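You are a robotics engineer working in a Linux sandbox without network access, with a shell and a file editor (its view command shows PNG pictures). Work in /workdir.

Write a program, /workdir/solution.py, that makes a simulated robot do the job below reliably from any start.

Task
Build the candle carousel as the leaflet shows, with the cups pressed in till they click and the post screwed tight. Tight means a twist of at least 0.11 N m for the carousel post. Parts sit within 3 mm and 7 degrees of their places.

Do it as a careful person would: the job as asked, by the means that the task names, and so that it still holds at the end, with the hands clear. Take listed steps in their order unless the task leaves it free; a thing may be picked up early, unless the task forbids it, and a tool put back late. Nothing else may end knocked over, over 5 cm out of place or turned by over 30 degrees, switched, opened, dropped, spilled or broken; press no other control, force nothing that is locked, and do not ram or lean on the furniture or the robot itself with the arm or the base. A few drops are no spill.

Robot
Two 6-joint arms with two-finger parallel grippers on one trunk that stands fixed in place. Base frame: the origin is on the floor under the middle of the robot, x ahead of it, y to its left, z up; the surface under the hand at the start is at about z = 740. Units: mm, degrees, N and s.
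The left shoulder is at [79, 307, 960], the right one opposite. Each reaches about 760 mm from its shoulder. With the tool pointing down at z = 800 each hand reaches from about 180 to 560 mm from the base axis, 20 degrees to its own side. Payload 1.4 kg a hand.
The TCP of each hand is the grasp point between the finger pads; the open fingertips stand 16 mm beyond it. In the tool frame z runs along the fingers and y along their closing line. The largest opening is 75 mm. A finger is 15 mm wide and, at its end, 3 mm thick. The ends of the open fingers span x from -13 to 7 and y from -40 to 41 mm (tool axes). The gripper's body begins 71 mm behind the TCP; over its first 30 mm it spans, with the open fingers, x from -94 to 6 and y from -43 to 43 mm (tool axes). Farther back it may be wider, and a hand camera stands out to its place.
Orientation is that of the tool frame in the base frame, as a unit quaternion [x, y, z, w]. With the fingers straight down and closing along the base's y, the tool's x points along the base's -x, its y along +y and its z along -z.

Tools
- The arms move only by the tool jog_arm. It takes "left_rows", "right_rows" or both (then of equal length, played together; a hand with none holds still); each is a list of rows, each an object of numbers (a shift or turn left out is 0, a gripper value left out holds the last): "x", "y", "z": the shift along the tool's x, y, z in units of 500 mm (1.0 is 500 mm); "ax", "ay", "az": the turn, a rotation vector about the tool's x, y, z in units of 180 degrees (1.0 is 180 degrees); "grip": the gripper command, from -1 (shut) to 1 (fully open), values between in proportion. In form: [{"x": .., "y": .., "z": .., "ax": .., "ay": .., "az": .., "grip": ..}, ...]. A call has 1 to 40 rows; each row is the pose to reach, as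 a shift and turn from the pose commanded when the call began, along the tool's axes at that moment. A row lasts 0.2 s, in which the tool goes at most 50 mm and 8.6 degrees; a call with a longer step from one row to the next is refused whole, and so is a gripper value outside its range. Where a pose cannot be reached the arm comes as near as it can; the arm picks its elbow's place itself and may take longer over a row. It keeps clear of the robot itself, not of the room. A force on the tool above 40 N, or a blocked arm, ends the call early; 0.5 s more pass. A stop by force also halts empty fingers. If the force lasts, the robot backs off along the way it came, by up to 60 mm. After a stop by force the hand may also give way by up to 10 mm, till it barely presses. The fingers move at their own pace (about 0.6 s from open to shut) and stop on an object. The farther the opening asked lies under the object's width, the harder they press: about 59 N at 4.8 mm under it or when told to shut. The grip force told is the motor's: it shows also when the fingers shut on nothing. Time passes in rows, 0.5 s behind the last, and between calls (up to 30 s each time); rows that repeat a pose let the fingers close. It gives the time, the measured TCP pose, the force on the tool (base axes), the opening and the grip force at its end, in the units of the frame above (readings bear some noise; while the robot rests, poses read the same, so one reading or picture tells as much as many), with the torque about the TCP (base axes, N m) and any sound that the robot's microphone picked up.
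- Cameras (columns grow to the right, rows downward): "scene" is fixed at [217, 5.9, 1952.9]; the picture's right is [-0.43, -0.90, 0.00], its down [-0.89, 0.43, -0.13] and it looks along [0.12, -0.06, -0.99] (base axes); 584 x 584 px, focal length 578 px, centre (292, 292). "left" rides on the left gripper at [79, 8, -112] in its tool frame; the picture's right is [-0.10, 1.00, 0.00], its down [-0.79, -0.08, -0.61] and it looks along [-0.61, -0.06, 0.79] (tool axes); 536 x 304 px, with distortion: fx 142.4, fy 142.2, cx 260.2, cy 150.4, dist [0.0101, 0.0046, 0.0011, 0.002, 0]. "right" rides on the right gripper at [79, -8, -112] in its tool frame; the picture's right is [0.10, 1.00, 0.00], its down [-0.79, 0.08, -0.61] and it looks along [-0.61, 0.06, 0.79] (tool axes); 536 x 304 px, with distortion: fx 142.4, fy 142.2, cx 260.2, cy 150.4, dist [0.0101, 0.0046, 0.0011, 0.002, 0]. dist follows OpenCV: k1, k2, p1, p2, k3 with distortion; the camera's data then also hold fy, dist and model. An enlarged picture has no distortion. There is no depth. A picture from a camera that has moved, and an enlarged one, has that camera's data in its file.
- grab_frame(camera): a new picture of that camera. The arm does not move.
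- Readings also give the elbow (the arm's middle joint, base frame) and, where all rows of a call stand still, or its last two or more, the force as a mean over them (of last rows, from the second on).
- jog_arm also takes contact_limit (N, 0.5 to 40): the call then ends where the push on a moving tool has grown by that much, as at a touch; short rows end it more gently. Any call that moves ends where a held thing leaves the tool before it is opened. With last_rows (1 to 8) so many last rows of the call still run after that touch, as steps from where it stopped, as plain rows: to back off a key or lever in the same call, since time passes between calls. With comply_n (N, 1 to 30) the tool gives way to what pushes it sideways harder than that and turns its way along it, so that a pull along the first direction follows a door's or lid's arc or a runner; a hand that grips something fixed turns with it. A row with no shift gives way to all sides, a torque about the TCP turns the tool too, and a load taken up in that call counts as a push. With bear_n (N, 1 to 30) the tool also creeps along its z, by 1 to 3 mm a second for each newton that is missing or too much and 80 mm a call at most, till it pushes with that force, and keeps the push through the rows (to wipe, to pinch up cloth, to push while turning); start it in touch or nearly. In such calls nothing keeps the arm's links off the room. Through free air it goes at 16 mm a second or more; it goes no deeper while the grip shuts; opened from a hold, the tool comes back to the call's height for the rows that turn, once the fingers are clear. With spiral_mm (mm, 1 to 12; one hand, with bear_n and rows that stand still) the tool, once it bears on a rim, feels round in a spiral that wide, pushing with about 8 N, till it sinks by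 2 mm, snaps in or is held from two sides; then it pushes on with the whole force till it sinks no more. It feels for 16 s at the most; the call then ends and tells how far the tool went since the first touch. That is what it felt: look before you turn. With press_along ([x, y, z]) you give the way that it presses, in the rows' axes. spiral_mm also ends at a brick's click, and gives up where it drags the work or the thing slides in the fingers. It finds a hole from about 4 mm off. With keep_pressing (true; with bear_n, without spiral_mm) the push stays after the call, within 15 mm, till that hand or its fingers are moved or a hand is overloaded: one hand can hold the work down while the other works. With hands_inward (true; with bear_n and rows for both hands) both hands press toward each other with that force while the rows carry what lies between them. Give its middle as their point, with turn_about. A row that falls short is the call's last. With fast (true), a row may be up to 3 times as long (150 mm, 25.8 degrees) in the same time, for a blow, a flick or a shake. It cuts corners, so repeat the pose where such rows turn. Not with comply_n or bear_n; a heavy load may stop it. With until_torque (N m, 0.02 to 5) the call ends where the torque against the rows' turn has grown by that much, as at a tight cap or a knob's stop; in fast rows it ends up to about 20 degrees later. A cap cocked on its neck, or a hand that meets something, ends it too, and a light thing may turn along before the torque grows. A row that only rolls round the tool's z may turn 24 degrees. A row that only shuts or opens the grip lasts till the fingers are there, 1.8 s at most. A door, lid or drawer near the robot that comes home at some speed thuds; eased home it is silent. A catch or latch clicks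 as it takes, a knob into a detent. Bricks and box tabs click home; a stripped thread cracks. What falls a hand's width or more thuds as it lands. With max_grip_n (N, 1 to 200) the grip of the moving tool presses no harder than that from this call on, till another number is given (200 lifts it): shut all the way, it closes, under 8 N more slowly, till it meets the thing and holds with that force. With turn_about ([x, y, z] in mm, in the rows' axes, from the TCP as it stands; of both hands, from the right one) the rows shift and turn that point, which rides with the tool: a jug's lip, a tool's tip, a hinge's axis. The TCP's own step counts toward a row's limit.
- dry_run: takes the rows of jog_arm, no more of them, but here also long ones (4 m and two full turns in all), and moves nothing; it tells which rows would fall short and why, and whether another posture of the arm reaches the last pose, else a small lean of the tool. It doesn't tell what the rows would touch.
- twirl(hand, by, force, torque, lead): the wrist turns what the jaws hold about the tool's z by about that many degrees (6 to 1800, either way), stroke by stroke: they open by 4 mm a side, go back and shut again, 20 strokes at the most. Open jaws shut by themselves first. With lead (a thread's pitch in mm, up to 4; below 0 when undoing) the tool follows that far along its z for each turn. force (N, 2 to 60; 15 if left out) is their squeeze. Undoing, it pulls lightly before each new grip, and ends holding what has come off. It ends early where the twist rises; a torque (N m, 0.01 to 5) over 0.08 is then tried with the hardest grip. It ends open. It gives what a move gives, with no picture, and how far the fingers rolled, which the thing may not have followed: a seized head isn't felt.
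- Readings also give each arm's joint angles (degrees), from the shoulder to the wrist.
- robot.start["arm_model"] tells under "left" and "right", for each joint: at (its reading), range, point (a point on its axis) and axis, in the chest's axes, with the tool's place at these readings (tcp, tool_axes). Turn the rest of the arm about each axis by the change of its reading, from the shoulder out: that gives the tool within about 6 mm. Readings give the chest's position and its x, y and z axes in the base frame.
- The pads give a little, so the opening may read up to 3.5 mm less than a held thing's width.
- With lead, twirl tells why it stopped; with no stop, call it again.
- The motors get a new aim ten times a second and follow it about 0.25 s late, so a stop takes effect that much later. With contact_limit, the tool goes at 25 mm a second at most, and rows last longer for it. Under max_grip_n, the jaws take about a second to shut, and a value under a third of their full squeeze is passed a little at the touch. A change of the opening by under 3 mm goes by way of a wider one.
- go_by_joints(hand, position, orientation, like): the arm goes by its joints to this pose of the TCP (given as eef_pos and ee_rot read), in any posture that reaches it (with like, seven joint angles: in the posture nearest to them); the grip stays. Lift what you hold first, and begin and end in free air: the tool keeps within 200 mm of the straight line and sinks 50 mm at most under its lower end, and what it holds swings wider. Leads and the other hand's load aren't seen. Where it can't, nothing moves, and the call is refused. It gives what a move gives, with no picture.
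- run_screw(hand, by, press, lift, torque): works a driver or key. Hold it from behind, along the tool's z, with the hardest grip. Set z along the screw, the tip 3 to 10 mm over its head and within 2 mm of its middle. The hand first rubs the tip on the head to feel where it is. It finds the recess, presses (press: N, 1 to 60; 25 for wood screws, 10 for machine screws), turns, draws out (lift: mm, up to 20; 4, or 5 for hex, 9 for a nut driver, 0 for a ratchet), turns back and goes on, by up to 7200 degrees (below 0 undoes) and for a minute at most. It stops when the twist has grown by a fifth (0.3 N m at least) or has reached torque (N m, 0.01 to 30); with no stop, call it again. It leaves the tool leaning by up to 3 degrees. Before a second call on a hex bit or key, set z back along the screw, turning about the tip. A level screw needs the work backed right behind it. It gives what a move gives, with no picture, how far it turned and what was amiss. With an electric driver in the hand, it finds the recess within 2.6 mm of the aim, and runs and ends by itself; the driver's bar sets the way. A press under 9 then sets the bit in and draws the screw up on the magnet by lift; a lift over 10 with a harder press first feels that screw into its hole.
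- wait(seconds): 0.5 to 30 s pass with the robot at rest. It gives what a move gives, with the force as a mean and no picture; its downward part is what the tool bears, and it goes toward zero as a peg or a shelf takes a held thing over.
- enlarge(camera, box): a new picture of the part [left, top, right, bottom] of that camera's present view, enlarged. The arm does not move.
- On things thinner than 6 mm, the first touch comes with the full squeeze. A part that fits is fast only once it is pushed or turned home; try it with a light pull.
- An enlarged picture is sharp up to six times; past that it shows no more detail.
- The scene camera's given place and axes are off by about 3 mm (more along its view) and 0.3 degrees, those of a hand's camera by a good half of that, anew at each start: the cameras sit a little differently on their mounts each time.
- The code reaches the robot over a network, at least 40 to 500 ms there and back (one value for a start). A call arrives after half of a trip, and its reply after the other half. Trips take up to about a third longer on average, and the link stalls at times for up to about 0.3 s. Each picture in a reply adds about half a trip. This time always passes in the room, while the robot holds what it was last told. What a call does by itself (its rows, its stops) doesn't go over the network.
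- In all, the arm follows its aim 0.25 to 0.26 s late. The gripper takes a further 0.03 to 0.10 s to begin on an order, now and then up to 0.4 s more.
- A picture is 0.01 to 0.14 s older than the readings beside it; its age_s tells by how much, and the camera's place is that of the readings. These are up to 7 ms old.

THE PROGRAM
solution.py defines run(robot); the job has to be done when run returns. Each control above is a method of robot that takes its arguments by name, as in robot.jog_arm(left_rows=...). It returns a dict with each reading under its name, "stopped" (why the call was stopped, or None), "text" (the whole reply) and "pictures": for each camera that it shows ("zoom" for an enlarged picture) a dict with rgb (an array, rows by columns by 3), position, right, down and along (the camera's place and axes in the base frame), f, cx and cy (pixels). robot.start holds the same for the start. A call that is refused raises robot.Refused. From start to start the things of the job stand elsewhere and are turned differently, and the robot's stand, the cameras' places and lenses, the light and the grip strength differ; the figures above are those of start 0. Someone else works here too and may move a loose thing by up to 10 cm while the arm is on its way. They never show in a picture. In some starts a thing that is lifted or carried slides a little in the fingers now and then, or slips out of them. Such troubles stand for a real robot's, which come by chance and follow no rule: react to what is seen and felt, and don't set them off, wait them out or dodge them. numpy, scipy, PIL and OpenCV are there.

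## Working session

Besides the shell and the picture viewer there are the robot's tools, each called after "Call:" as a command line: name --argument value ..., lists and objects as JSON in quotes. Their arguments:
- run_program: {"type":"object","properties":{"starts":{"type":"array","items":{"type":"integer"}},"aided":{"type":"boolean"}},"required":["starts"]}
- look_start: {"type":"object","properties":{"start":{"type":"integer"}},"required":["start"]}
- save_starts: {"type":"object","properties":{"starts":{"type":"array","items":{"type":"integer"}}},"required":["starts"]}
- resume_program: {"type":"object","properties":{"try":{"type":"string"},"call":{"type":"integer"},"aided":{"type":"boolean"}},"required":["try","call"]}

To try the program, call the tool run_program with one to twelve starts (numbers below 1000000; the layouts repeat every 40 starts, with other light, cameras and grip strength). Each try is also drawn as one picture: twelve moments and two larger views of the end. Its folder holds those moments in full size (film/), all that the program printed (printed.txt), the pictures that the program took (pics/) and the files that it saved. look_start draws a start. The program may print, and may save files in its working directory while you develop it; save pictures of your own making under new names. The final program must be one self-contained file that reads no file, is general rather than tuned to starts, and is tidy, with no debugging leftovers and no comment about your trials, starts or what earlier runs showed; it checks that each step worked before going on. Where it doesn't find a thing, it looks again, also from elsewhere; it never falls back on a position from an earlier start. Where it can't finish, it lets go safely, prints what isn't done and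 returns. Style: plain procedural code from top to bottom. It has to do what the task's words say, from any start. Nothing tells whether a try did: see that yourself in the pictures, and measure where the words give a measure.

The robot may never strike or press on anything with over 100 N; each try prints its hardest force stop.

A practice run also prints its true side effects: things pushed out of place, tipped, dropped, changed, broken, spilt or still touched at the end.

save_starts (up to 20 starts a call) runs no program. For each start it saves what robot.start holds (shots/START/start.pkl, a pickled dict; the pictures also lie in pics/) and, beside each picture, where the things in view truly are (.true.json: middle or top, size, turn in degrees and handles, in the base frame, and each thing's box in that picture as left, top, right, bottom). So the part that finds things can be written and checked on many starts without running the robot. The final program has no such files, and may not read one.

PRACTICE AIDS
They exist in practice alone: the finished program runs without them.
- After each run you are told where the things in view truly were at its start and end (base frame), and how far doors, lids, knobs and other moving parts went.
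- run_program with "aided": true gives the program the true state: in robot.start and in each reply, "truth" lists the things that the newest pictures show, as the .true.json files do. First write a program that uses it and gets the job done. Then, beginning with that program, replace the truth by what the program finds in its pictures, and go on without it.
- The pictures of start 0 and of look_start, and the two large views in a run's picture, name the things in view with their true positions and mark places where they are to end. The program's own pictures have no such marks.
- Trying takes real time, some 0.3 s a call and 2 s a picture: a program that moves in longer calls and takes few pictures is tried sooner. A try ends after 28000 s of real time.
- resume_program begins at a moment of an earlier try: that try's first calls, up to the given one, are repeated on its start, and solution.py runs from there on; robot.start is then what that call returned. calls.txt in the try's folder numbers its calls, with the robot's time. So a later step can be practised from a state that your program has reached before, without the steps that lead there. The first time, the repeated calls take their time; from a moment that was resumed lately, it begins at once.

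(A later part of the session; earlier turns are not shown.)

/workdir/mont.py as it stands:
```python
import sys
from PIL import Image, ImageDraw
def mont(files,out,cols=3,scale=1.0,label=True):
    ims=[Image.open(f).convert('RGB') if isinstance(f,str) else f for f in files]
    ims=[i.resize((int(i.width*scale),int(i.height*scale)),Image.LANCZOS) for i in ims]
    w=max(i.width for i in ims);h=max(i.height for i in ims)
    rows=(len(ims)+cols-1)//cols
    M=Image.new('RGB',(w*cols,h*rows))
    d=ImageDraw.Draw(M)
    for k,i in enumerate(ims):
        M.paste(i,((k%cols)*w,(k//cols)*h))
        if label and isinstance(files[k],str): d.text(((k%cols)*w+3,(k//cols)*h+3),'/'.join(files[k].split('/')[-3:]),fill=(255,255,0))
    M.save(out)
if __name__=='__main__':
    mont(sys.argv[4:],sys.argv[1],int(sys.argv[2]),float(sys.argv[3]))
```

```bash
cd /workdir && ls && wc -l src/*.py dev.py off.py
```

```text
__pycache__
build.sh
bund.py
dev.py
lib0.py
mont.py
off.py
old
pics
plot.py
runs
shots
solution.py
src
start0
tr.py
v
vis0.py
x1.py
  127 src/1_geometry.py
  127 src/2_models.py
  265 src/3_vision.py
  261 src/4_arm.py
  244 src/5_survey.py
    4 src/6_x.py
   64 dev.py
   28 off.py
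 1120 total
```

```bash
cd /workdir && cat src/1_geometry.py src/2_models.py
```

```text
"""Build the candle carousel: post, four cups, four candles, hub and six vanes.

Poses are 4x4 matrices in the base frame; units are mm, degrees and N.
"""
import cv2
import numpy as np
from numpy.linalg import inv, norm
from scipy.optimize import least_squares
from scipy.sparse.csgraph import dijkstra
from scipy.spatial import ConvexHull
from scipy.spatial.transform import Rotation

TABLE = 740.0
HANDS = ("left", "right")
SIDE = {"left": 1.0, "right": -1.0}
X, Y, Z = 0, 1, 2

state = {}      # the robot, its last readings and what is known about each arm
things = []     # everything found on the table
dice = np.random.default_rng(0)


class Trouble(Exception):
    """A step did not work out."""


# ---------------------------------------------------------------- geometry

def shift(x=0.0, y=0.0, z=0.0):
    xyz = np.stack(np.broadcast_arrays(x, y, z), -1)
    pose = np.tile(np.eye(4), xyz.shape[:-1] + (1, 1))
    pose[..., :3, 3] = xyz
    return pose


def turn(axis, degrees):
    angle = np.radians(degrees)
    i, j = (axis + 1) % 3, (axis + 2) % 3
    pose = np.tile(np.eye(4), np.shape(angle) + (1, 1))
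    pose[..., i, i] = pose[..., j, j] = np.cos(angle)
    pose[..., j, i] = np.sin(angle)
    pose[..., i, j] = -np.sin(angle)
    return pose


def pose_of(rotation, position):
    pose = shift(*position)
    pose[:3, :3] = rotation
    return pose


def put(pose, points):
    """The points of a frame, seen from the frame in which its pose is given."""
    return np.asarray(points) @ np.swapaxes(pose[..., :3, :3], -1, -2) + pose[..., None, :3, 3]


def as_step(pose):
    """A pose as shift and rotation vector."""
    return np.r_[pose[:3, 3], Rotation.from_matrix(pose[:3, :3]).as_rotvec(degrees=True)]


def from_step(step):
    return pose_of(Rotation.from_rotvec(step[3:], degrees=True).as_matrix(), step[:3])


def yaw_of(pose):
    return np.degrees(np.arctan2(pose[..., 1, 0], pose[..., 0, 0]))


def tilt_of(pose):
    return np.degrees(np.arccos(np.clip(pose[..., 2, 2], -1, 1)))


def wrap(degrees, period=360.0):
    return (degrees + period / 2) % period - period / 2


def grid(*axes):
    """All combinations of the given values, as one flat array for each."""
    return [a.ravel() for a in np.meshgrid(*axes, indexing="ij")]


# ---------------------------------------------------------------- kinematics

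JOINT_LOW = np.array([-148.0, -88, 2, -88, 2, -118])
JOINT_HIGH = np.array([173.0, 118, 175, 88, 178, 118])
UPPER_ARM, FOREARM, ELBOW_OFFSET, WRIST = 264.0, 245.0, 60.0, 74.0
FLANGE = shift(166.3, 0, -44) @ turn(Y, 90)


def arm_root(hand):
    return shift(60, 300 * SIDE[hand], 960)


def links(hand, joints):
    """The frames of upper arm, forearm, wrist and tool."""
    s = SIDE[hand]
    q = np.moveaxis(np.asarray(joints, float), -1, 0)
    upper = arm_root(hand) @ turn(Z, -s * q[0]) @ shift(20) @ turn(Y, q[1])
    fore = upper @ shift(z=UPPER_ARM) @ turn(Y, q[2] - 90)
    wrist = fore @ shift(FOREARM, 0, ELBOW_OFFSET) @ turn(Y, q[3])
    tool = wrist @ shift(WRIST) @ turn(Z, s * (q[4] - 90)) @ turn(X, -s * q[5]) @ FLANGE
    return upper, fore, wrist, tool


def tool_at(hand, joints):
    return links(hand, joints)[3]


def joints_for(hand, tool):
    """Joint angles for tool poses; NaN where the arm is too short."""
    s = SIDE[hand]
    centre = inv(arm_root(hand)) @ tool @ inv(FLANGE)
    bearing = np.degrees(np.arctan2(centre[..., 1, 3], centre[..., 0, 3]))
    m = turn(Z, -bearing) @ centre
    pitch = np.arctan2(-m[..., 2, 0], m[..., 0, 0])
    out = m[..., 0, 3] - 20 - WRIST * np.cos(pitch)
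    up = m[..., 2, 3] + WRIST * np.sin(pitch)
    fore = np.hypot(FOREARM, ELBOW_OFFSET)
    cosine = (out ** 2 + up ** 2 - UPPER_ARM ** 2 - fore ** 2) / (2 * UPPER_ARM * fore)
    bend = np.arccos(np.where(abs(cosine) < 1, cosine, np.nan))
    shoulder = np.arctan2(out, up) - np.arctan2(fore * np.sin(bend), UPPER_ARM + fore * np.cos(bend))
    elbow = bend + np.arctan2(ELBOW_OFFSET, FOREARM)
    swing = np.arcsin(np.clip(m[..., 1, 0], -1, 1))
    roll = np.arctan2(-m[..., 1, 2], m[..., 1, 1])
    return np.degrees(np.stack([-s * np.radians(bearing), shoulder, elbow, pitch - shoulder - elbow + np.pi / 2,
                                np.pi / 2 + s * swing, -s * roll], -1))


# ---------------------------------------------------------------- shapes of the things

def ring(radius, z=0.0, count=24):
    angle = np.arange(count) * 2 * np.pi / count
    return np.c_[radius * np.cos(angle), radius * np.sin(angle), np.full(count, z)]


def lathe(*profile, count=24):
    return np.vstack([ring(radius, z, count) for radius, z in profile])


def oblong(half_x, half_y, z=0.0):
    return np.array([[half_x, half_y, z], [-half_x, half_y, z], [-half_x, -half_y, z], [half_x, -half_y, z]], float)


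def slab(xs, ys, zs):
    return np.column_stack(grid(xs, ys, zs)).astype(float)


def make_model(solids, holes=(), step=1.2):
    """A shape of convex solids (corners, colour) and hole outlines, with points sampled along all edges."""
    edges, planes = [], []
    for number, (corners, _) in enumerate(solids):
        hull = ConvexHull(corners)
        planes.append(np.unique(hull.equations.round(5), axis=0))
        for face, (vertices, neighbours) in enumerate(zip(hull.simplices, hull.neighbors)):
            for k, other in enumerate(neighbours):
                first, second = hull.equations[[face, other], :3]
                if other > face and first @ second < 0.99999:
                    edges.append(np.r_[corners[np.delete(vertices, k)].ravel(), first, second, number])
    for outline in holes:
        for start, end in zip(outline, np.roll(outline, -1, 0)):
            edges.append(np.r_[start, end, 0, 0, 1, 0, 0, 1, -1])
    edges = np.array(edges)
    length = norm(edges[:, 3:6] - edges[:, :3], axis=1)
    count = np.maximum(1, np.round(length / step)).astype(int)
    where = np.concatenate([(np.arange(n) + 0.5) / n for n in count])[:, None]
    each = np.repeat(edges, count, 0)
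    span = each[:, 3:6] - each[:, :3]
    corners = np.vstack([solid[0] for solid in solids])
    middle = (corners.min(0) + corners.max(0)) / 2
    return dict(solids=solids, holes=holes, planes=planes, corners=corners, middle=middle,
                radius=norm(corners - middle, axis=1).max(), point=each[:, :3] + where * span,
                along=span / norm(span, axis=1, keepdims=True), first=each[:, 6:9], second=each[:, 9:12],
                solid=each[:, 12].astype(int), length=np.repeat(length / count, count))


def vane_solids():
    """Block, peg and pitched blade; the origin is under the block, x runs along the blade."""
    block = np.vstack([oblong(7.35, 5.35, z) for z in (0, 18)]
                      + [oblong(a, b, z) for z in (0.65, 17.35) for a, b in ((8, 5.35), (7.35, 6))])
    peg = np.vstack([oblong(6, 3.5), oblong(6, 3.5, -10.5), oblong(4.8, 2.3, -12)])
    arc = np.radians([0, 22, 44, 66, 88, 105])
    half = np.vstack([[8, 5.2], np.c_[60 + 12 * np.cos(arc), 6.4 + 12 * np.sin(arc)]])
    blade = [(x, side * y, z) for x, y in half for side in (-1, 1) for z in (-1.2, 1.2)]
    return [(block, "wood"), (peg, "wood"), (put(BLADE, blade), "white")]


def finger_solids(opening):
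    """The two fingers in the tool frame, each as a tip and a root."""
    tip = slab((-6, 4.7), (0.25, 2.5), [16]), slab((-8, 6.3), (0.25, 3), [14])
    middle = slab((-29, 6.3), (0.7, 7.4), [-12])
    root = slab((-75, 6.2), (2.3, 26), [-55])
    return [(np.vstack(part) * [1, side, 1] + [0, side * opening / 2, 0], "dark")
            for part in ((*tip, middle), (middle, root)) for side in (-1, 1)]


def moved(solids, pose):
    return [(put(pose, corners), colour) for corners, colour in solids]


BLADE = shift(z=11) @ turn(X, 35)
BASE_HEIGHT = 20.0
CUP_HOLES = turn(Z, 90.0 * np.arange(4)) @ shift(62)
SOCKETS = turn(Z, 60.0 * np.arange(6)) @ shift(32)
RACKED_CANDLES = shift(40.0 * np.arange(4) - 90, 0, 8)
RACKED_POST = shift(85, 0, 8)

CANDLE = [(lathe((6.5, 0), (6.5, 65), (1.5, 74)), "red")]
POST = [(lathe((10, 0), (10, 158), (8, 160)), "wood"), (lathe((3, 160), (3, 191.5), (1.5, 193), count=12), "steel")]
CANDLE_RACK = [(slab((-115, 115), (-30, 30), (0, 28)), "wood")]
MODELS = {
    "base": make_model([(lathe((90, -BASE_HEIGHT), (90, -0.7), (89.3, 0), count=96), "brown"),
                        (lathe((4, 0), (4, 12), (3, 13), count=16), "steel")], put(CUP_HOLES, ring(8.6)), 2.5),
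    "post": make_model(POST, step=2.5),
    "cup": make_model([(lathe((10.5, 0), (10.5, 14.5), (10, 15)), "brass"),
                       (lathe((18, 0), (18, -1), (10.3, -3.2), count=32), "brass"),
                       (lathe((7.3, -3.2), (7.3, -13)), "brass")], [ring(6.7, 15)]),
    "candle": make_model(CANDLE),
    "hub": make_model([(lathe((44, -17), (44, 0), count=48), "brown"), (lathe((11, 0), (11, 24), (8, 27)), "brown")],
                      put(SOCKETS, oblong(7.0, 4.5))),
    "vane": make_model(vane_solids()),
    "candle rack": make_model(CANDLE_RACK, step=3),
    "full rack": make_model(CANDLE_RACK + moved(POST, RACKED_POST)
                            + [solid for seat in RACKED_CANDLES for solid in moved(CANDLE, seat)], step=3),
    "vane rack": make_model([(slab((-155, 155), (-20, 20), (0, 26)), "wood")], step=3),
    "leaflet": make_model([(np.vstack([slab((0, 160), (-212, 212), [0]), slab((150, 160), (-212, 212), [265])]),
                            "white")], step=8),
}


def add_thing(kind, pose, on=None):
    things.append(dict(kind=kind, pose=pose, on=on, done=False))
    return things[-1]


def all_of(kind):
    return [thing for thing in things if thing["kind"] == kind]


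def relocate(thing, pose):
    """Note a thing's new pose; what it carries goes along."""
    change = pose @ inv(thing["pose"])
    thing["pose"] = pose
    for other in things:
        if other["on"] is thing:
            relocate(other, change @ other["pose"])


def middle_of(thing):
    return put(thing["pose"], [MODELS[thing["kind"]]["middle"]])[0]


def others(*left_out):
    return [thing for thing in things if not any(thing is one for one in left_out)]
```

```bash
cd /workdir && cat src/3_vision.py
```

```text
# ---------------------------------------------------------------- pictures

# Log red/green, log blue/green and log brightness, each against the table's.
COLOURS = {"table": (0.0, 0.0, -0.1), "dark": (0.19, -0.2, -0.6), "white": (0.21, -0.27, 0.35),
           "wood": (0.34, -0.5, 0.3), "brown": (0.44, -0.44, -0.15), "brass": (0.43, -1.05, -0.1),
           "red": (1.05, -0.12, -0.3)}
GREY = np.array([0.18, -0.19])
GRIPPER_BODY = [slab((-94, 6), (-62, 62), (-101, -55)), lathe((32, -160), (32, -101)) - [44, 0, 0]]


def colour_shares(camera, rgb):
    """For each pixel, how likely it is to show each of the colours."""
    log = np.log(cv2.GaussianBlur(rgb.astype(np.float32), (0, 0), 0.8) + 6)
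    tone = np.dstack([log[..., 0] - log[..., 1], log[..., 2] - log[..., 1], log.mean(2)])
    blue = tone[..., 1] - tone[..., 0] > 0.22
    if blue.mean() > 0.1 or ("table tone", camera) not in state:
        state["table tone", camera] = np.median(tone[blue], 0)
    tone -= state["table tone", camera]
    likelihood = {"steel": 0.0}
    for colour, (red, blue, light) in COLOURS.items():
        way = np.array([red, blue]) - GREY
        strength = norm(way)
        way /= strength
        spread = 0.03 + 0.2 * strength, 0.025 + 0.06 * strength, 0.45
        a, b = tone[..., 0] - red, tone[..., 1] - blue
        distance = ((a * way[0] + b * way[1]) / spread[0]) ** 2 + ((b * way[0] - a * way[1]) / spread[1]) ** 2
        distance += ((tone[..., 2] - light) / spread[2]) ** 2
        likelihood[colour] = (1 + distance / 8) ** -5.5 / np.prod(spread)
    total = sum(likelihood.values())
    shares = {colour: (value / total).astype(np.float32) for colour, value in likelihood.items()}
    shares["steel"] = shares["dark"] + shares["white"]
    return shares


def camera_pose(raw):
    axes = Rotation.from_matrix(np.column_stack([raw["right"], raw["down"], raw["along"]]))
    return pose_of(axes.as_matrix(), raw["position"])


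def project(picture, points):
    seen = put(inv(picture["eye"]), points)
    return seen[..., :2] / np.maximum(seen[..., 2:], 5.0) * picture["f"] + picture["centre"]


def on_level(picture, pixel, height):
    """Where the ray through a pixel meets a level plane."""
    ray = picture["eye"][:3, :3] @ np.r_[(pixel - picture["centre"]) / picture["f"], 1]
    return picture["eye"][:3, 3] + ray * (height - picture["eye"][2, 3]) / min(ray[2], -0.02)


def pixel_size(picture, point):
    return max(put(inv(picture["eye"]), [point])[0, 2], 20.0) / picture["f"]


def fill(canvas, pixels, value):
    outline = cv2.convexHull(np.round(np.clip(pixels - 0.5, -4000, 4000) * 8).astype(np.int32))
    cv2.fillConvexPoly(canvas, outline, value, cv2.LINE_8, 3)


def develop(camera, raw):
    """Prepare an enlarged picture: the camera's true pose, the colours and what the hand hides."""
    picture = dict(eye=camera_pose(raw), f=raw["f"], centre=np.array([raw["cx"], raw["cy"]]), fingers=[],
                   shares=colour_shares(camera, raw["rgb"]), hidden=np.zeros(raw["rgb"].shape[:2], np.uint8),
                   lab=cv2.GaussianBlur(cv2.cvtColor(raw["rgb"].astype(np.float32) / 255, cv2.COLOR_RGB2Lab),
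                                        (0, 0), 0.8))
    if camera in HANDS:
        arm = state[camera]
        picture["joints"] = joints_for(camera, picture["eye"] @ inv(arm["told mount"]))
        picture["tool"] = tool_at(camera, picture["joints"] + arm["offsets"])
        picture["eye"] = picture["tool"] @ arm["mount"]
        for corners in [solid[0] for solid in finger_solids(opening_of(camera))] + GRIPPER_BODY:
            corners = put(picture["tool"], corners)
            picture["fingers"].append(ConvexHull(corners).equations)
            fill(picture["hidden"], project(picture, corners), 1)
    shelf = SHELF["point"][SHELF["solid"] == 0]
    shelf = shelf[put(inv(picture["eye"]), shelf)[:, 2] > 20]
    if len(shelf):
        fill(picture["hidden"], project(picture, shelf), 1)
    return picture


def snap(camera, points, margin=8.0):
    """An enlarged picture that takes in the given points."""
    native = state["robot"].start["pictures"][camera]
    eye = tool_of(camera) @ state[camera]["mount"] if camera in HANDS else camera_pose(native)
    view = dict(eye=eye, f=native["f"], centre=np.array([native["cx"], native["cy"]]))
    size = np.array(native["rgb"].shape[1::-1], float)
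    pixels = np.clip(project(view, points), 0, size)
    half = np.ptp(pixels, axis=0) / 2 + margin / pixel_size(view, np.mean(points, 0))
    half = size / 2 * np.clip(np.max(2 * half / size), 1 / 6, 0.8)
    middle = np.clip((pixels.min(0) + pixels.max(0)) / 2, half, size - half)
    box = [round(float(value), 1) for value in (*(middle - half), *(middle + half))]
    return develop(camera, state["robot"].enlarge(camera=camera, box=box)["pictures"]["zoom"])


# ---------------------------------------------------------------- fitting a model to the edges in a picture

def behind(planes, eye, points, grow):
    """Which points a convex solid, grown a little, hides from the eye."""
    height = points @ planes[:, :3].T + planes[:, 3] - grow
    rate = (eye - points) @ planes[:, :3].T
    cross = -height / np.where(abs(rate) < 1e-9, 1e-9, rate)
    return np.min(np.where(rate >= 0, cross, 1), 1) > np.max(np.where(rate < 0, cross, 0), 1) + 1e-4


def visible_edges(model, pose, picture, around):
    """The model's edge points that the picture shows, which of them are outline, and the outline's share in view."""
    eye = picture["eye"][:3, 3]
    own_eye = put(inv(pose), [eye])[0]
    front = [np.sum((own_eye - model["point"]) * model[face], 1) > 0 for face in ("first", "second")]
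    outline = front[0] != front[1]
    crease = (np.sum(model["first"] * model["second"], 1) < 0.8) | (model["solid"] < 0)
    index = np.flatnonzero(outline | front[0] & crease)
    for number, planes in enumerate(model["planes"]):
        index = index[~behind(planes, own_eye, model["point"][index], -0.05) | (model["solid"][index] == number)]
    whole = outline[index].sum()
    pixels = project(picture, put(pose, model["point"][index]))
    index = index[np.all((pixels > 3) & (pixels < np.array(picture["hidden"].shape[::-1]) - 3), 1)]
    for planes in picture["fingers"]:
        index = index[~behind(planes, eye, put(pose, model["point"][index]), 1.0)]
    ray = put(pose, [model["middle"]])[0] - eye
    for thing in around:
        other, way = MODELS[thing["kind"]], middle_of(thing) - eye
        if norm(way - ray * np.clip(way @ ray / (ray @ ray), 0, 1)) < other["radius"] + model["radius"]:
            into = inv(thing["pose"])
            for planes in other["planes"]:
                index = index[~behind(planes, put(into, [eye])[0], put(into @ pose, model["point"][index]), 0.5)]
    return index, outline[index], outline[index].sum() / max(whole, 1)


def find_edges(model, pose, picture, index, outline, reach):
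    """Look across each edge point for the picture's edge: how far off it lies (mm), and how clear it is."""
    points = put(pose, model["point"][index])
    sight = points - picture["eye"][:3, 3]
    across = np.cross(model["along"][index] @ pose[:3, :3].T, sight)
    across /= norm(across, axis=1, keepdims=True) + 1e-9
    outward = (model["first"] + model["second"])[index] @ pose[:3, :3].T
    across *= np.where(np.sum(across * outward, 1) < 0, -1, 1)[:, None]
    pixels = project(picture, points)
    normal = project(picture, points + model["along"][index] @ pose[:3, :3].T * 0.01) - pixels
    normal = normal[:, ::-1] * [1, -1] / (norm(normal, axis=1, keepdims=True) + 1e-12)
    per_mm = np.sum((project(picture, points + across * 0.01) - pixels) * normal, 1) * 100
    normal *= np.sign(per_mm)[:, None]
    steps = np.arange(-np.ceil(reach) - 2, np.ceil(reach) + 2.1, 0.5)
    lines = (pixels[:, None] + normal[:, None] * steps[:, None] - 0.5).astype(np.float32)

    def sample(image):
        return cv2.remap(image, lines, None, cv2.INTER_LINEAR, borderMode=cv2.BORDER_REPLICATE)

    lab = sample(picture["lab"])
    slope = norm(lab[:, 2:] - lab[:, :-2], axis=2)
    before, here, after = slope[:, 2:-4], slope[:, 3:-3], slope[:, 4:-2]
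    clear = np.minimum(here / 6, 1) * (here >= before) * (here >= after)
    colours = np.array([colour for _, colour in model["solids"]])[model["solid"][index]]
    for colour in set(colours):
        own, rows = sample(picture["shares"][colour]), outline & (colours == colour)
        clear[rows] *= np.minimum((0.2 + own[rows, :-8]) * (1.4 - own[rows, 8:]), 1)
    hole = model["solid"][index] < 0
    inward = np.sum(across * (model["along"][index] @ turn(Z, 90)[:3, :3].T @ pose[:3, :3].T), 1)
    darker = (lab[:, :-8, 0] - lab[:, 8:, 0]) * np.sign(inward)[:, None]
    clear[hole] *= np.clip(darker[hole] / 8, 0, 1)
    best = np.argmax(clear * np.exp(-(steps[4:-4] / reach) ** 2), 1)
    before, here, after, clear = (a[np.arange(len(best)), best] for a in (before, here, after, clear))
    offset = steps[4:-4][best] + np.clip(0.25 * (before - after) / np.minimum(before - 2 * here + after, -1e-6), -1, 1)
    return points, across, offset / np.maximum(abs(per_mm), 1e-6), clear


def fit(model, guess, picture, spread, reach, around=(), axes=np.eye(4), prior=None):
    """Move a model onto its edges in the picture, from up to reach mm off; gives its pose and a quality of 0 to 1.

    The spread tells how far it may shift and turn from the prior pose, along the given axes.
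    """
    prior = guess if prior is None else prior
    pixel = pixel_size(picture, put(guess, [model["middle"]])[0])
    to_axes = np.kron(np.eye(2), axes[:3, :3].T) / np.array(spread, float)[:, None]
    firm = to_axes.T @ to_axes
    pose, quality = guess, 0.0
    for search in np.r_[np.geomspace(max(reach / pixel, 2.5), 2.5, 6), 2.0, 2.0]:
        index, outline, share = visible_edges(model, pose, picture, around)
        if outline.sum() < 8:
            return pose, 0.0
        points, across, offset, clear = find_edges(model, pose, picture, index, outline, search)
        jacobian = np.c_[across, np.radians(np.cross(points - pose[:3, 3], across))]
        back = np.r_[prior[:3, 3] - pose[:3, 3], as_step(prior @ inv(pose))[3:]]
        noise = np.hypot(0.15, 0.2 * search * pixel)
        trust = clear * model["length"][index] / 4 * np.where(outline | (model["solid"][index] < 0), 1, 0.3)
        step = np.zeros(6)
        for width in (3, 2, 1.5, 1.5):
            weight = trust / noise ** 2 / (1 + ((offset - jacobian @ step) / (width * noise)) ** 2) ** 2
            step = np.linalg.solve(jacobian.T @ (jacobian * weight[:, None]) + firm,
                                   jacobian.T @ (weight * offset) + firm @ back)
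        pose = pose_of(from_step(step)[:3, :3] @ pose[:3, :3], pose[:3, 3] + step[:3])
        hit = np.minimum(clear * 3, 1) * (abs(offset - jacobian @ step) < max(0.9 * pixel, 0.45))
        counted = model["length"][index] * (outline | (model["solid"][index] < 0))
        quality = hit @ counted / counted.sum() * min(1.0, share / 0.25)
    return pose, quality


# ---------------------------------------------------------------- searching a picture for a shape

def match(model, poses, picture, reach, around=()):
    """Slide each of the poses level by up to reach mm, to where its colours fit best; best poses first."""
    middles = put(poses, [model["middle"]])[:, 0]
    pixel = pixel_size(picture, middles.mean(0))
    shrink = max(1.0, model["radius"] / pixel / 28)
    corners = project(picture, put(poses, model["corners"])) / shrink
    border = int(np.ceil(reach / pixel / shrink))
    low = np.floor(corners.min((0, 1))) - 3
    size = (np.ceil(corners.max((0, 1))) + 3 - low).astype(int)
    if size.max() > 400:
        return []
    warp = np.c_[np.eye(2) / shrink, border - low + 0.5 / shrink - 0.5]
    hidden = picture["hidden"].copy()
    colours = sorted({colour for _, colour in model["solids"]})
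    for thing in around:
        for points, colour in MODELS[thing["kind"]]["solids"]:
            if colour in colours and thing["kind"] != "leaflet":
                fill(hidden, project(picture, put(thing["pose"], points)), 1)

    def window(image):
        image = cv2.GaussianBlur(image * (1 - hidden), (0, 0), 0.4 * shrink)
        return cv2.warpAffine(image, warp, tuple(size + 2 * border))

    shares = picture["shares"]
    own = sum(shares[colour] for colour in colours if colour != "steel")
    gains = [window(shares[colour] - 0.3 - 0.7 * shares["table"]) for colour in colours] + [window(-0.7 * own)]
    gains += [window(0.3 - own)] if len(model["holes"]) else []
    ends = np.cumsum([len(points) for points, _ in model["solids"]])[:-1]
    found = []
    for pose, middle, pixels in zip(poses, middles, corners - low):
        labels = np.zeros(size[::-1], np.uint8)
        depths = [norm(put(pose, points).mean(0) - picture["eye"][:3, 3]) for points, _ in model["solids"]]
        pieces = np.split(pixels, ends)
        for k in np.argsort(depths)[::-1]:
            fill(labels, pieces[k], 1 + colours.index(model["solids"][k][1]))
        labels[(cv2.dilate(labels, np.ones((5, 5))) > 0) & (labels == 0)] = len(colours) + 1
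        if pose[:3, 2] @ (picture["eye"][:3, 3] - middle) > 0:
            for outline in model["holes"]:
                fill(labels, project(picture, put(pose, outline)) / shrink - low, len(colours) + 2)
        score = sum(cv2.matchTemplate(gain, (labels == 1 + k).astype(np.float32), cv2.TM_CCORR)
                    for k, gain in enumerate(gains))
        _, best, _, place = cv2.minMaxLoc(score)
        pixel_found = project(picture, [middle])[0] + (np.array(place) - border) * shrink
        found.append((best, shift(*(on_level(picture, pixel_found, middle[2]) - middle)) @ pose))
    return [pose for _, pose in sorted(found, key=lambda entry: -entry[0])]


def patches(picture, colour, height, least_area):
    """The patches of one colour on the table that no known thing explains, as pixel count and place."""
    hidden = picture["hidden"].copy()
    for thing in things:
        for points, _ in MODELS[thing["kind"]]["solids"]:
            fill(hidden, project(picture, put(thing["pose"], points)), 1)
    mask = (picture["shares"][colour] > 0.5) & (cv2.dilate(hidden, np.ones((5, 5))) == 0)
    mask = cv2.morphologyEx(mask.astype(np.uint8), cv2.MORPH_OPEN, np.ones((3, 3)))
    _, _, stats, centres = cv2.connectedComponentsWithStats(mask)
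    found = []
    for pixels, centre in zip(stats[1:, cv2.CC_STAT_AREA], centres[1:]):
        place = on_level(picture, centre + 0.5, TABLE + height)
        on_table = np.all((place[:2] > state["table"][0]) & (place[:2] < state["table"][1]))
        if on_table and pixels * pixel_size(picture, place) ** 2 > least_area:
            found.append((pixels, place))
    return found
```

```bash
cd /workdir && cat src/4_arm.py
```

```text
# ---------------------------------------------------------------- moving an arm

FRICTION = np.array([0.13, 0.25, 0.2, 0.2, 0.17, 0.2])      # how far each joint stays behind its command
FULL_OPENING = 75.0


def call(control, **arguments):
    state["reading"] = getattr(state["robot"], control)(**arguments)
    return state["reading"]


def told_joints(hand):
    """The joint angles as the motors tell them, sharpened by the finer reading of the tool's place."""
    tool = tool_at(hand, np.delete(state["reading"][hand + "_joint angles"], 2))
    tool[:3, 3] = state["reading"][hand + "_eef_pos"]
    return joints_for(hand, tool)


def joints_of(hand):
    return told_joints(hand) + state[hand]["offsets"]


def tool_of(hand):
    return tool_at(hand, joints_of(hand))


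def opening_of(hand):
    return state["reading"][hand + "_grip_width"]


def row_of(pose):
    step = as_step(pose)
    return dict(zip(("x", "y", "z", "ax", "ay", "az"), map(float, np.r_[step[:3] / 500, step[3:] / 180])))


def subdivide(hand, path, millimetres, degrees):
    """Cut a path of joint angles into steps in which the tool goes no farther than this."""
    fine = [np.asarray(path[0])]
    for start, end in zip(path, path[1:]):
        tools = tool_at(hand, np.linspace(start, end, 9))
        steps = inv(tools[:-1]) @ tools[1:]
        angles = Rotation.from_matrix(steps[:, :3, :3]).magnitude()
        count = 8 * max(norm(steps[:, :3, 3], axis=1).max() / millimetres, np.degrees(angles.max()) / degrees)
        fine += list(np.linspace(start, end, int(count) + 2)[1:])
    return np.array(fine)


def follow(hand, path, pace=35.0, **options):
    """Drive through these joint angles, making up for the joints' friction; gives the reply of the last call."""
    arm = state[hand]
    path = subdivide(hand, [joints_of(hand), *path], pace, 6.5) - arm["offsets"]
    for first in range(0, len(path) - 1, 24):
        origin = inv(tool_at(hand, path[first] + arm["slack"]))
        rows = []
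        for last, joints in zip(path[first:], path[first + 1:first + 25]):
            arm["slack"] = np.clip(arm["slack"] + 3 * (joints - last), -FRICTION, FRICTION)
            rows.append(row_of(origin @ tool_at(hand, joints + arm["slack"])))
        reply = call("jog_arm", **{hand + "_rows": rows + rows[-1:]}, **options)
        if reply["stopped"]:
            arm["slack"] = np.zeros(6)
            break
    return reply


def line_to(hand, goal):
    """The joint angles along a straight move of the tool."""
    start = tool_of(hand)
    step = as_step(inv(start) @ goal)
    count = int(max(norm(step[:3]) / 8, norm(step[3:]) / 4)) + 1
    path = joints_for(hand, np.array([start @ from_step(step * (k + 1) / count) for k in range(count)]))
    if not np.all(joint_room(hand, path) > 0):
        raise Trouble("out of the arm's reach")
    return path


def move(hand, goal, pace=12.0):
    """Move the tool straight through free air."""
    stopped = follow(hand, line_to(hand, goal), pace)["stopped"]
    if stopped:
        raise Trouble(f"the {hand} arm was stopped: {stopped}")


def settle(hand, goal, within=0.5, point=(0, 0, 0)):
    """Move straight, then correct by the readings till this point of the tool is on its goal."""
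    for _ in range(6):
        move(hand, goal)
        if norm(put(tool_of(hand), [point]) - put(goal, [point])) < within:
            return


def set_fingers(hand, opening, squeeze=200):
    grip = float(np.clip(2 * opening / FULL_OPENING - 1, -1, 1))
    call("jog_arm", **{hand + "_rows": [dict(grip=grip)]}, max_grip_n=squeeze)
    return opening_of(hand)


# ---------------------------------------------------------------- keeping clear

SHELF = make_model([(slab((-80, 170), (-430, 430), (812, 877)), "dark"),
                    (lathe((45, 877), (45, 1500), count=12), "dark")]
                   + [(lathe((58, 877), (58, 1015), count=12) + [60, y, 0], "dark") for y in (-300, 300)], step=30)
FOREARM_BALLS = np.array([(0, 0, 0, 48)] + [(x, 0, ELBOW_OFFSET, 42) for x in (20, 70, 120, 170, 210)], float)
WRIST_BALLS = np.array([(0, -22, 0, 42), (0, 22, 0, 42), (25, 0, 50, 40), (WRIST, 0, 55, 42), (WRIST, 0, 0, 38)], float)


def finger_balls(opening):
    """Balls (x, y, z, radius) that fill the fingers, in the tool frame."""
    balls = []
    for z in (14.8, 12.5, 10, 7, 4, 0, -4, -9, -15, -22, -30, -40, -50, -60):
        back = np.interp(z, (-57, -45, -12, 14, 16), (-90, -60, -29, -8, -6))
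        inner, outer = np.interp(z, (-60, -12, 14), (2.3, 0.7, 0.25)), np.interp(z, (-60, -12, 15), (27, 7.4, 2.7))
        radius = (outer - inner) / 2
        for x in np.linspace(back + radius, 6.3 - radius, 2 + int((6.3 - back - 2 * radius) / max(4, 1.7 * radius))):
            balls += [(x, side * (opening / 2 + inner + radius), z, radius) for side in (-1, 1)]
    return np.array(balls)


def hand_balls(hand, opening):
    """The whole hand, thickened the more the farther from the fingertips."""
    camera = state[hand]["mount"][:3, 3]
    body = [(x, y, -84, 18) for x in (-80, -56, -32, -8) for y in (-36, -12, 12, 36)]
    neck = [(-44, 0, z, 32) for z in (-115, -140)]
    stalk = [(x, camera[1], -112, 9) for x in (5, 20, 35, 50, 62)] + [(*camera, 16)]
    balls = np.vstack([finger_balls(opening), body, neck, stalk])
    balls[:, 3] += 0.025 * norm(balls[:, :3] - [0, 0, 14], axis=1)
    return balls


def part_balls(kind, in_hand):
    points = MODELS[kind]["point"]
    points = put(in_hand, points[np.unique(np.round(points / 5), axis=0, return_index=True)[1]])
    return np.c_[points, np.ones(len(points))]


def arm_balls(hand, joints, carried):
    """Centres and radii of the balls that fill forearm, wrist and what the wrist carries."""
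    _, fore, wrist, tool = links(hand, joints)
    groups = (fore, FOREARM_BALLS), (wrist, WRIST_BALLS), (tool, carried)
    return (np.concatenate([put(frame, balls[:, :3]) for frame, balls in groups], -2),
            np.concatenate([balls[:, 3] for _, balls in groups]))


def model_gaps(centres, radii, obstacles, far=25.0):
    """For each set of balls, its gap to the nearest of the obstacles (model, pose)."""
    gaps = np.full(len(centres), far)
    reach = radii[:, None] + far
    low, high = (centres - reach).min(1), (centres + reach).max(1)
    for model, pose in obstacles:
        for (corners, _), planes in zip(model["solids"], model["planes"]):
            corners = put(pose, corners)
            sets = np.flatnonzero(np.all((high > corners.min(0)) & (low < corners.max(0)), 1))
            near = np.all(abs(centres[sets] - (corners.min(0) + corners.max(0)) / 2)
                          < np.ptp(corners, axis=0) / 2 + reach, 2)
            row, ball = np.nonzero(near)
            if len(row):
                points = put(inv(pose), centres[sets[row], ball])
                np.minimum.at(gaps, sets[row], np.max(points @ planes[:, :3].T + planes[:, 3], 1) - radii[ball])
    return gaps


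def placed(some_things):
    return [(MODELS[thing["kind"]], thing["pose"]) for thing in some_things]


def gaps_at(hand, joints, carried, around):
    """For each posture, the arm's gap to things, wall and robot, and its height over the table."""
    centres, radii = arm_balls(hand, joints, carried)
    heights = np.min(centres[..., 2] - radii, 1) - state["floor"]
    gaps = model_gaps(centres, radii, placed(around) + [(SHELF, np.eye(4))])
    gaps = np.minimum(gaps, state["wall"] - np.max(centres[..., 1] + radii, 1))
    centres, radii = centres[:, radii > 14], radii[radii > 14]
    other = HANDS[1 - HANDS.index(hand)]
    other_centres, other_radii = arm_balls(other, joints_of(other), hand_balls(other, opening_of(other)))
    for centre, radius in zip(other_centres[other_radii > 14], other_radii[other_radii > 14]):
        gaps = np.minimum(gaps, np.min(norm(centres - centre, axis=2) - radii, 1) - radius - 30)
    own = put(inv(links(hand, joints)[0]), centres[:, len(FOREARM_BALLS):])
    own[..., 2] -= np.clip(own[..., 2], 0, UPPER_ARM)
    gaps = np.minimum(gaps, np.min(norm(own, axis=2) - radii[len(FOREARM_BALLS):], 1) - 45)
    return np.c_[gaps, heights]


def carried_by(hand):
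    arm = state[hand]
    load = [part_balls(arm["load"]["kind"], arm["in hand"])] if arm["load"] else []
    return np.vstack([hand_balls(hand, opening_of(hand))] + load)


def joint_room(hand, joints):
    """How many degrees a posture is from the nearest joint limit or the stretched elbow."""
    told = joints - state[hand]["offsets"]
    room = np.minimum(told - JOINT_LOW, JOINT_HIGH - told)
    room[..., 2] = np.minimum(room[..., 2], told[..., 2] - 22)
    return np.nan_to_num(room.min(-1), nan=-1.0)


def route(hand, goal):
    """A path of joint angles through free air to the goal posture."""
    start, carried, around = joints_of(hand), carried_by(hand), others(state[hand]["load"])
    ends = np.array([start, goal])
    end_tools, end_gaps = tool_at(hand, ends), gaps_at(hand, ends, carried, around)

    def clear(joints):
        """Wide gaps are asked for, except close to an end that is tight itself."""
        away = norm(tool_at(hand, joints)[:, None, :3, 3] - end_tools[:, :3, 3], axis=2)
        wanted = np.min(end_gaps - 1.5 + np.maximum(away[..., None] - 12, 0) * [0.12, 0.4], 1)
        return np.all(gaps_at(hand, joints, carried, around) >= np.minimum(wanted, [16, 60]), 1)

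    if clear(subdivide(hand, ends, 8, 3)).all():
        return [goal]
    rises = shift(z=np.array([25.0, 60, 110, 170, 240]))[:, None] @ end_tools
    backs = end_tools @ shift(z=-np.array([30.0, 70, 130]))[:, None]
    nodes = np.vstack([joints_for(hand, rises).reshape(-1, 6), joints_for(hand, backs).reshape(-1, 6)])
    for count, scatter in ((40, 10), (120, 18), (300, 28)):
        between = start + dice.uniform(-0.1, 1.1, (count, 1)) * (goal - start)
        nodes = np.vstack([nodes, between + dice.normal([0, -scatter, -scatter / 2, 0, 0, 0], scatter, (count, 6))])
        nodes = nodes[joint_room(hand, nodes) > 3]
        nodes = nodes[clear(nodes)]
        points = np.vstack([ends, nodes])
        lengths = norm((points[:, None] - points) * [1, 1, 0.8, 0.5, 0.5, 0.4], axis=2) + 5
        checked = set()
        while len(checked) < 2 * count:
            before = dijkstra(lengths, indices=0, return_predecessors=True)[1]
            if before[1] < 0:
                break
            chain = [1]
            while chain[0] != 0:
                chain.insert(0, before[chain[0]])
            for edge in zip(chain, chain[1:]):
                if edge not in checked:
                    checked.add(edge)
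                    if not clear(subdivide(hand, points[list(edge)], 8, 3)).all():
                        lengths[edge] = lengths[edge[::-1]] = np.inf
                        break
            else:
                return list(points[chain[1:]])
    raise Trouble(f"no free way for the {hand} arm")


def travel(hand, goal):
    """Take the arm through free air to the goal posture."""
    stopped = follow(hand, route(hand, goal), 35.0 if state[hand]["load"] is None else 25.0)["stopped"]
    if stopped:
        raise Trouble(f"the {hand} arm was stopped: {stopped}")


def pointing(azimuth, tilt):
    """The tool turned this way about the vertical, its fingers leaning forward from straight down."""
    return turn(Z, azimuth) @ turn(Y, 180 - tilt)


def park(hand):
    goal = joints_for(hand, shift(300, 390 * SIDE[hand], 1060) @ pointing(20 * SIDE[hand], 20))
    if norm(joints_of(hand) - goal) > 5:
        travel(hand, goal)


def take_turn(hand):
    """Get the other arm out of this one's way."""
    park(HANDS[1 - HANDS.index(hand)])
```

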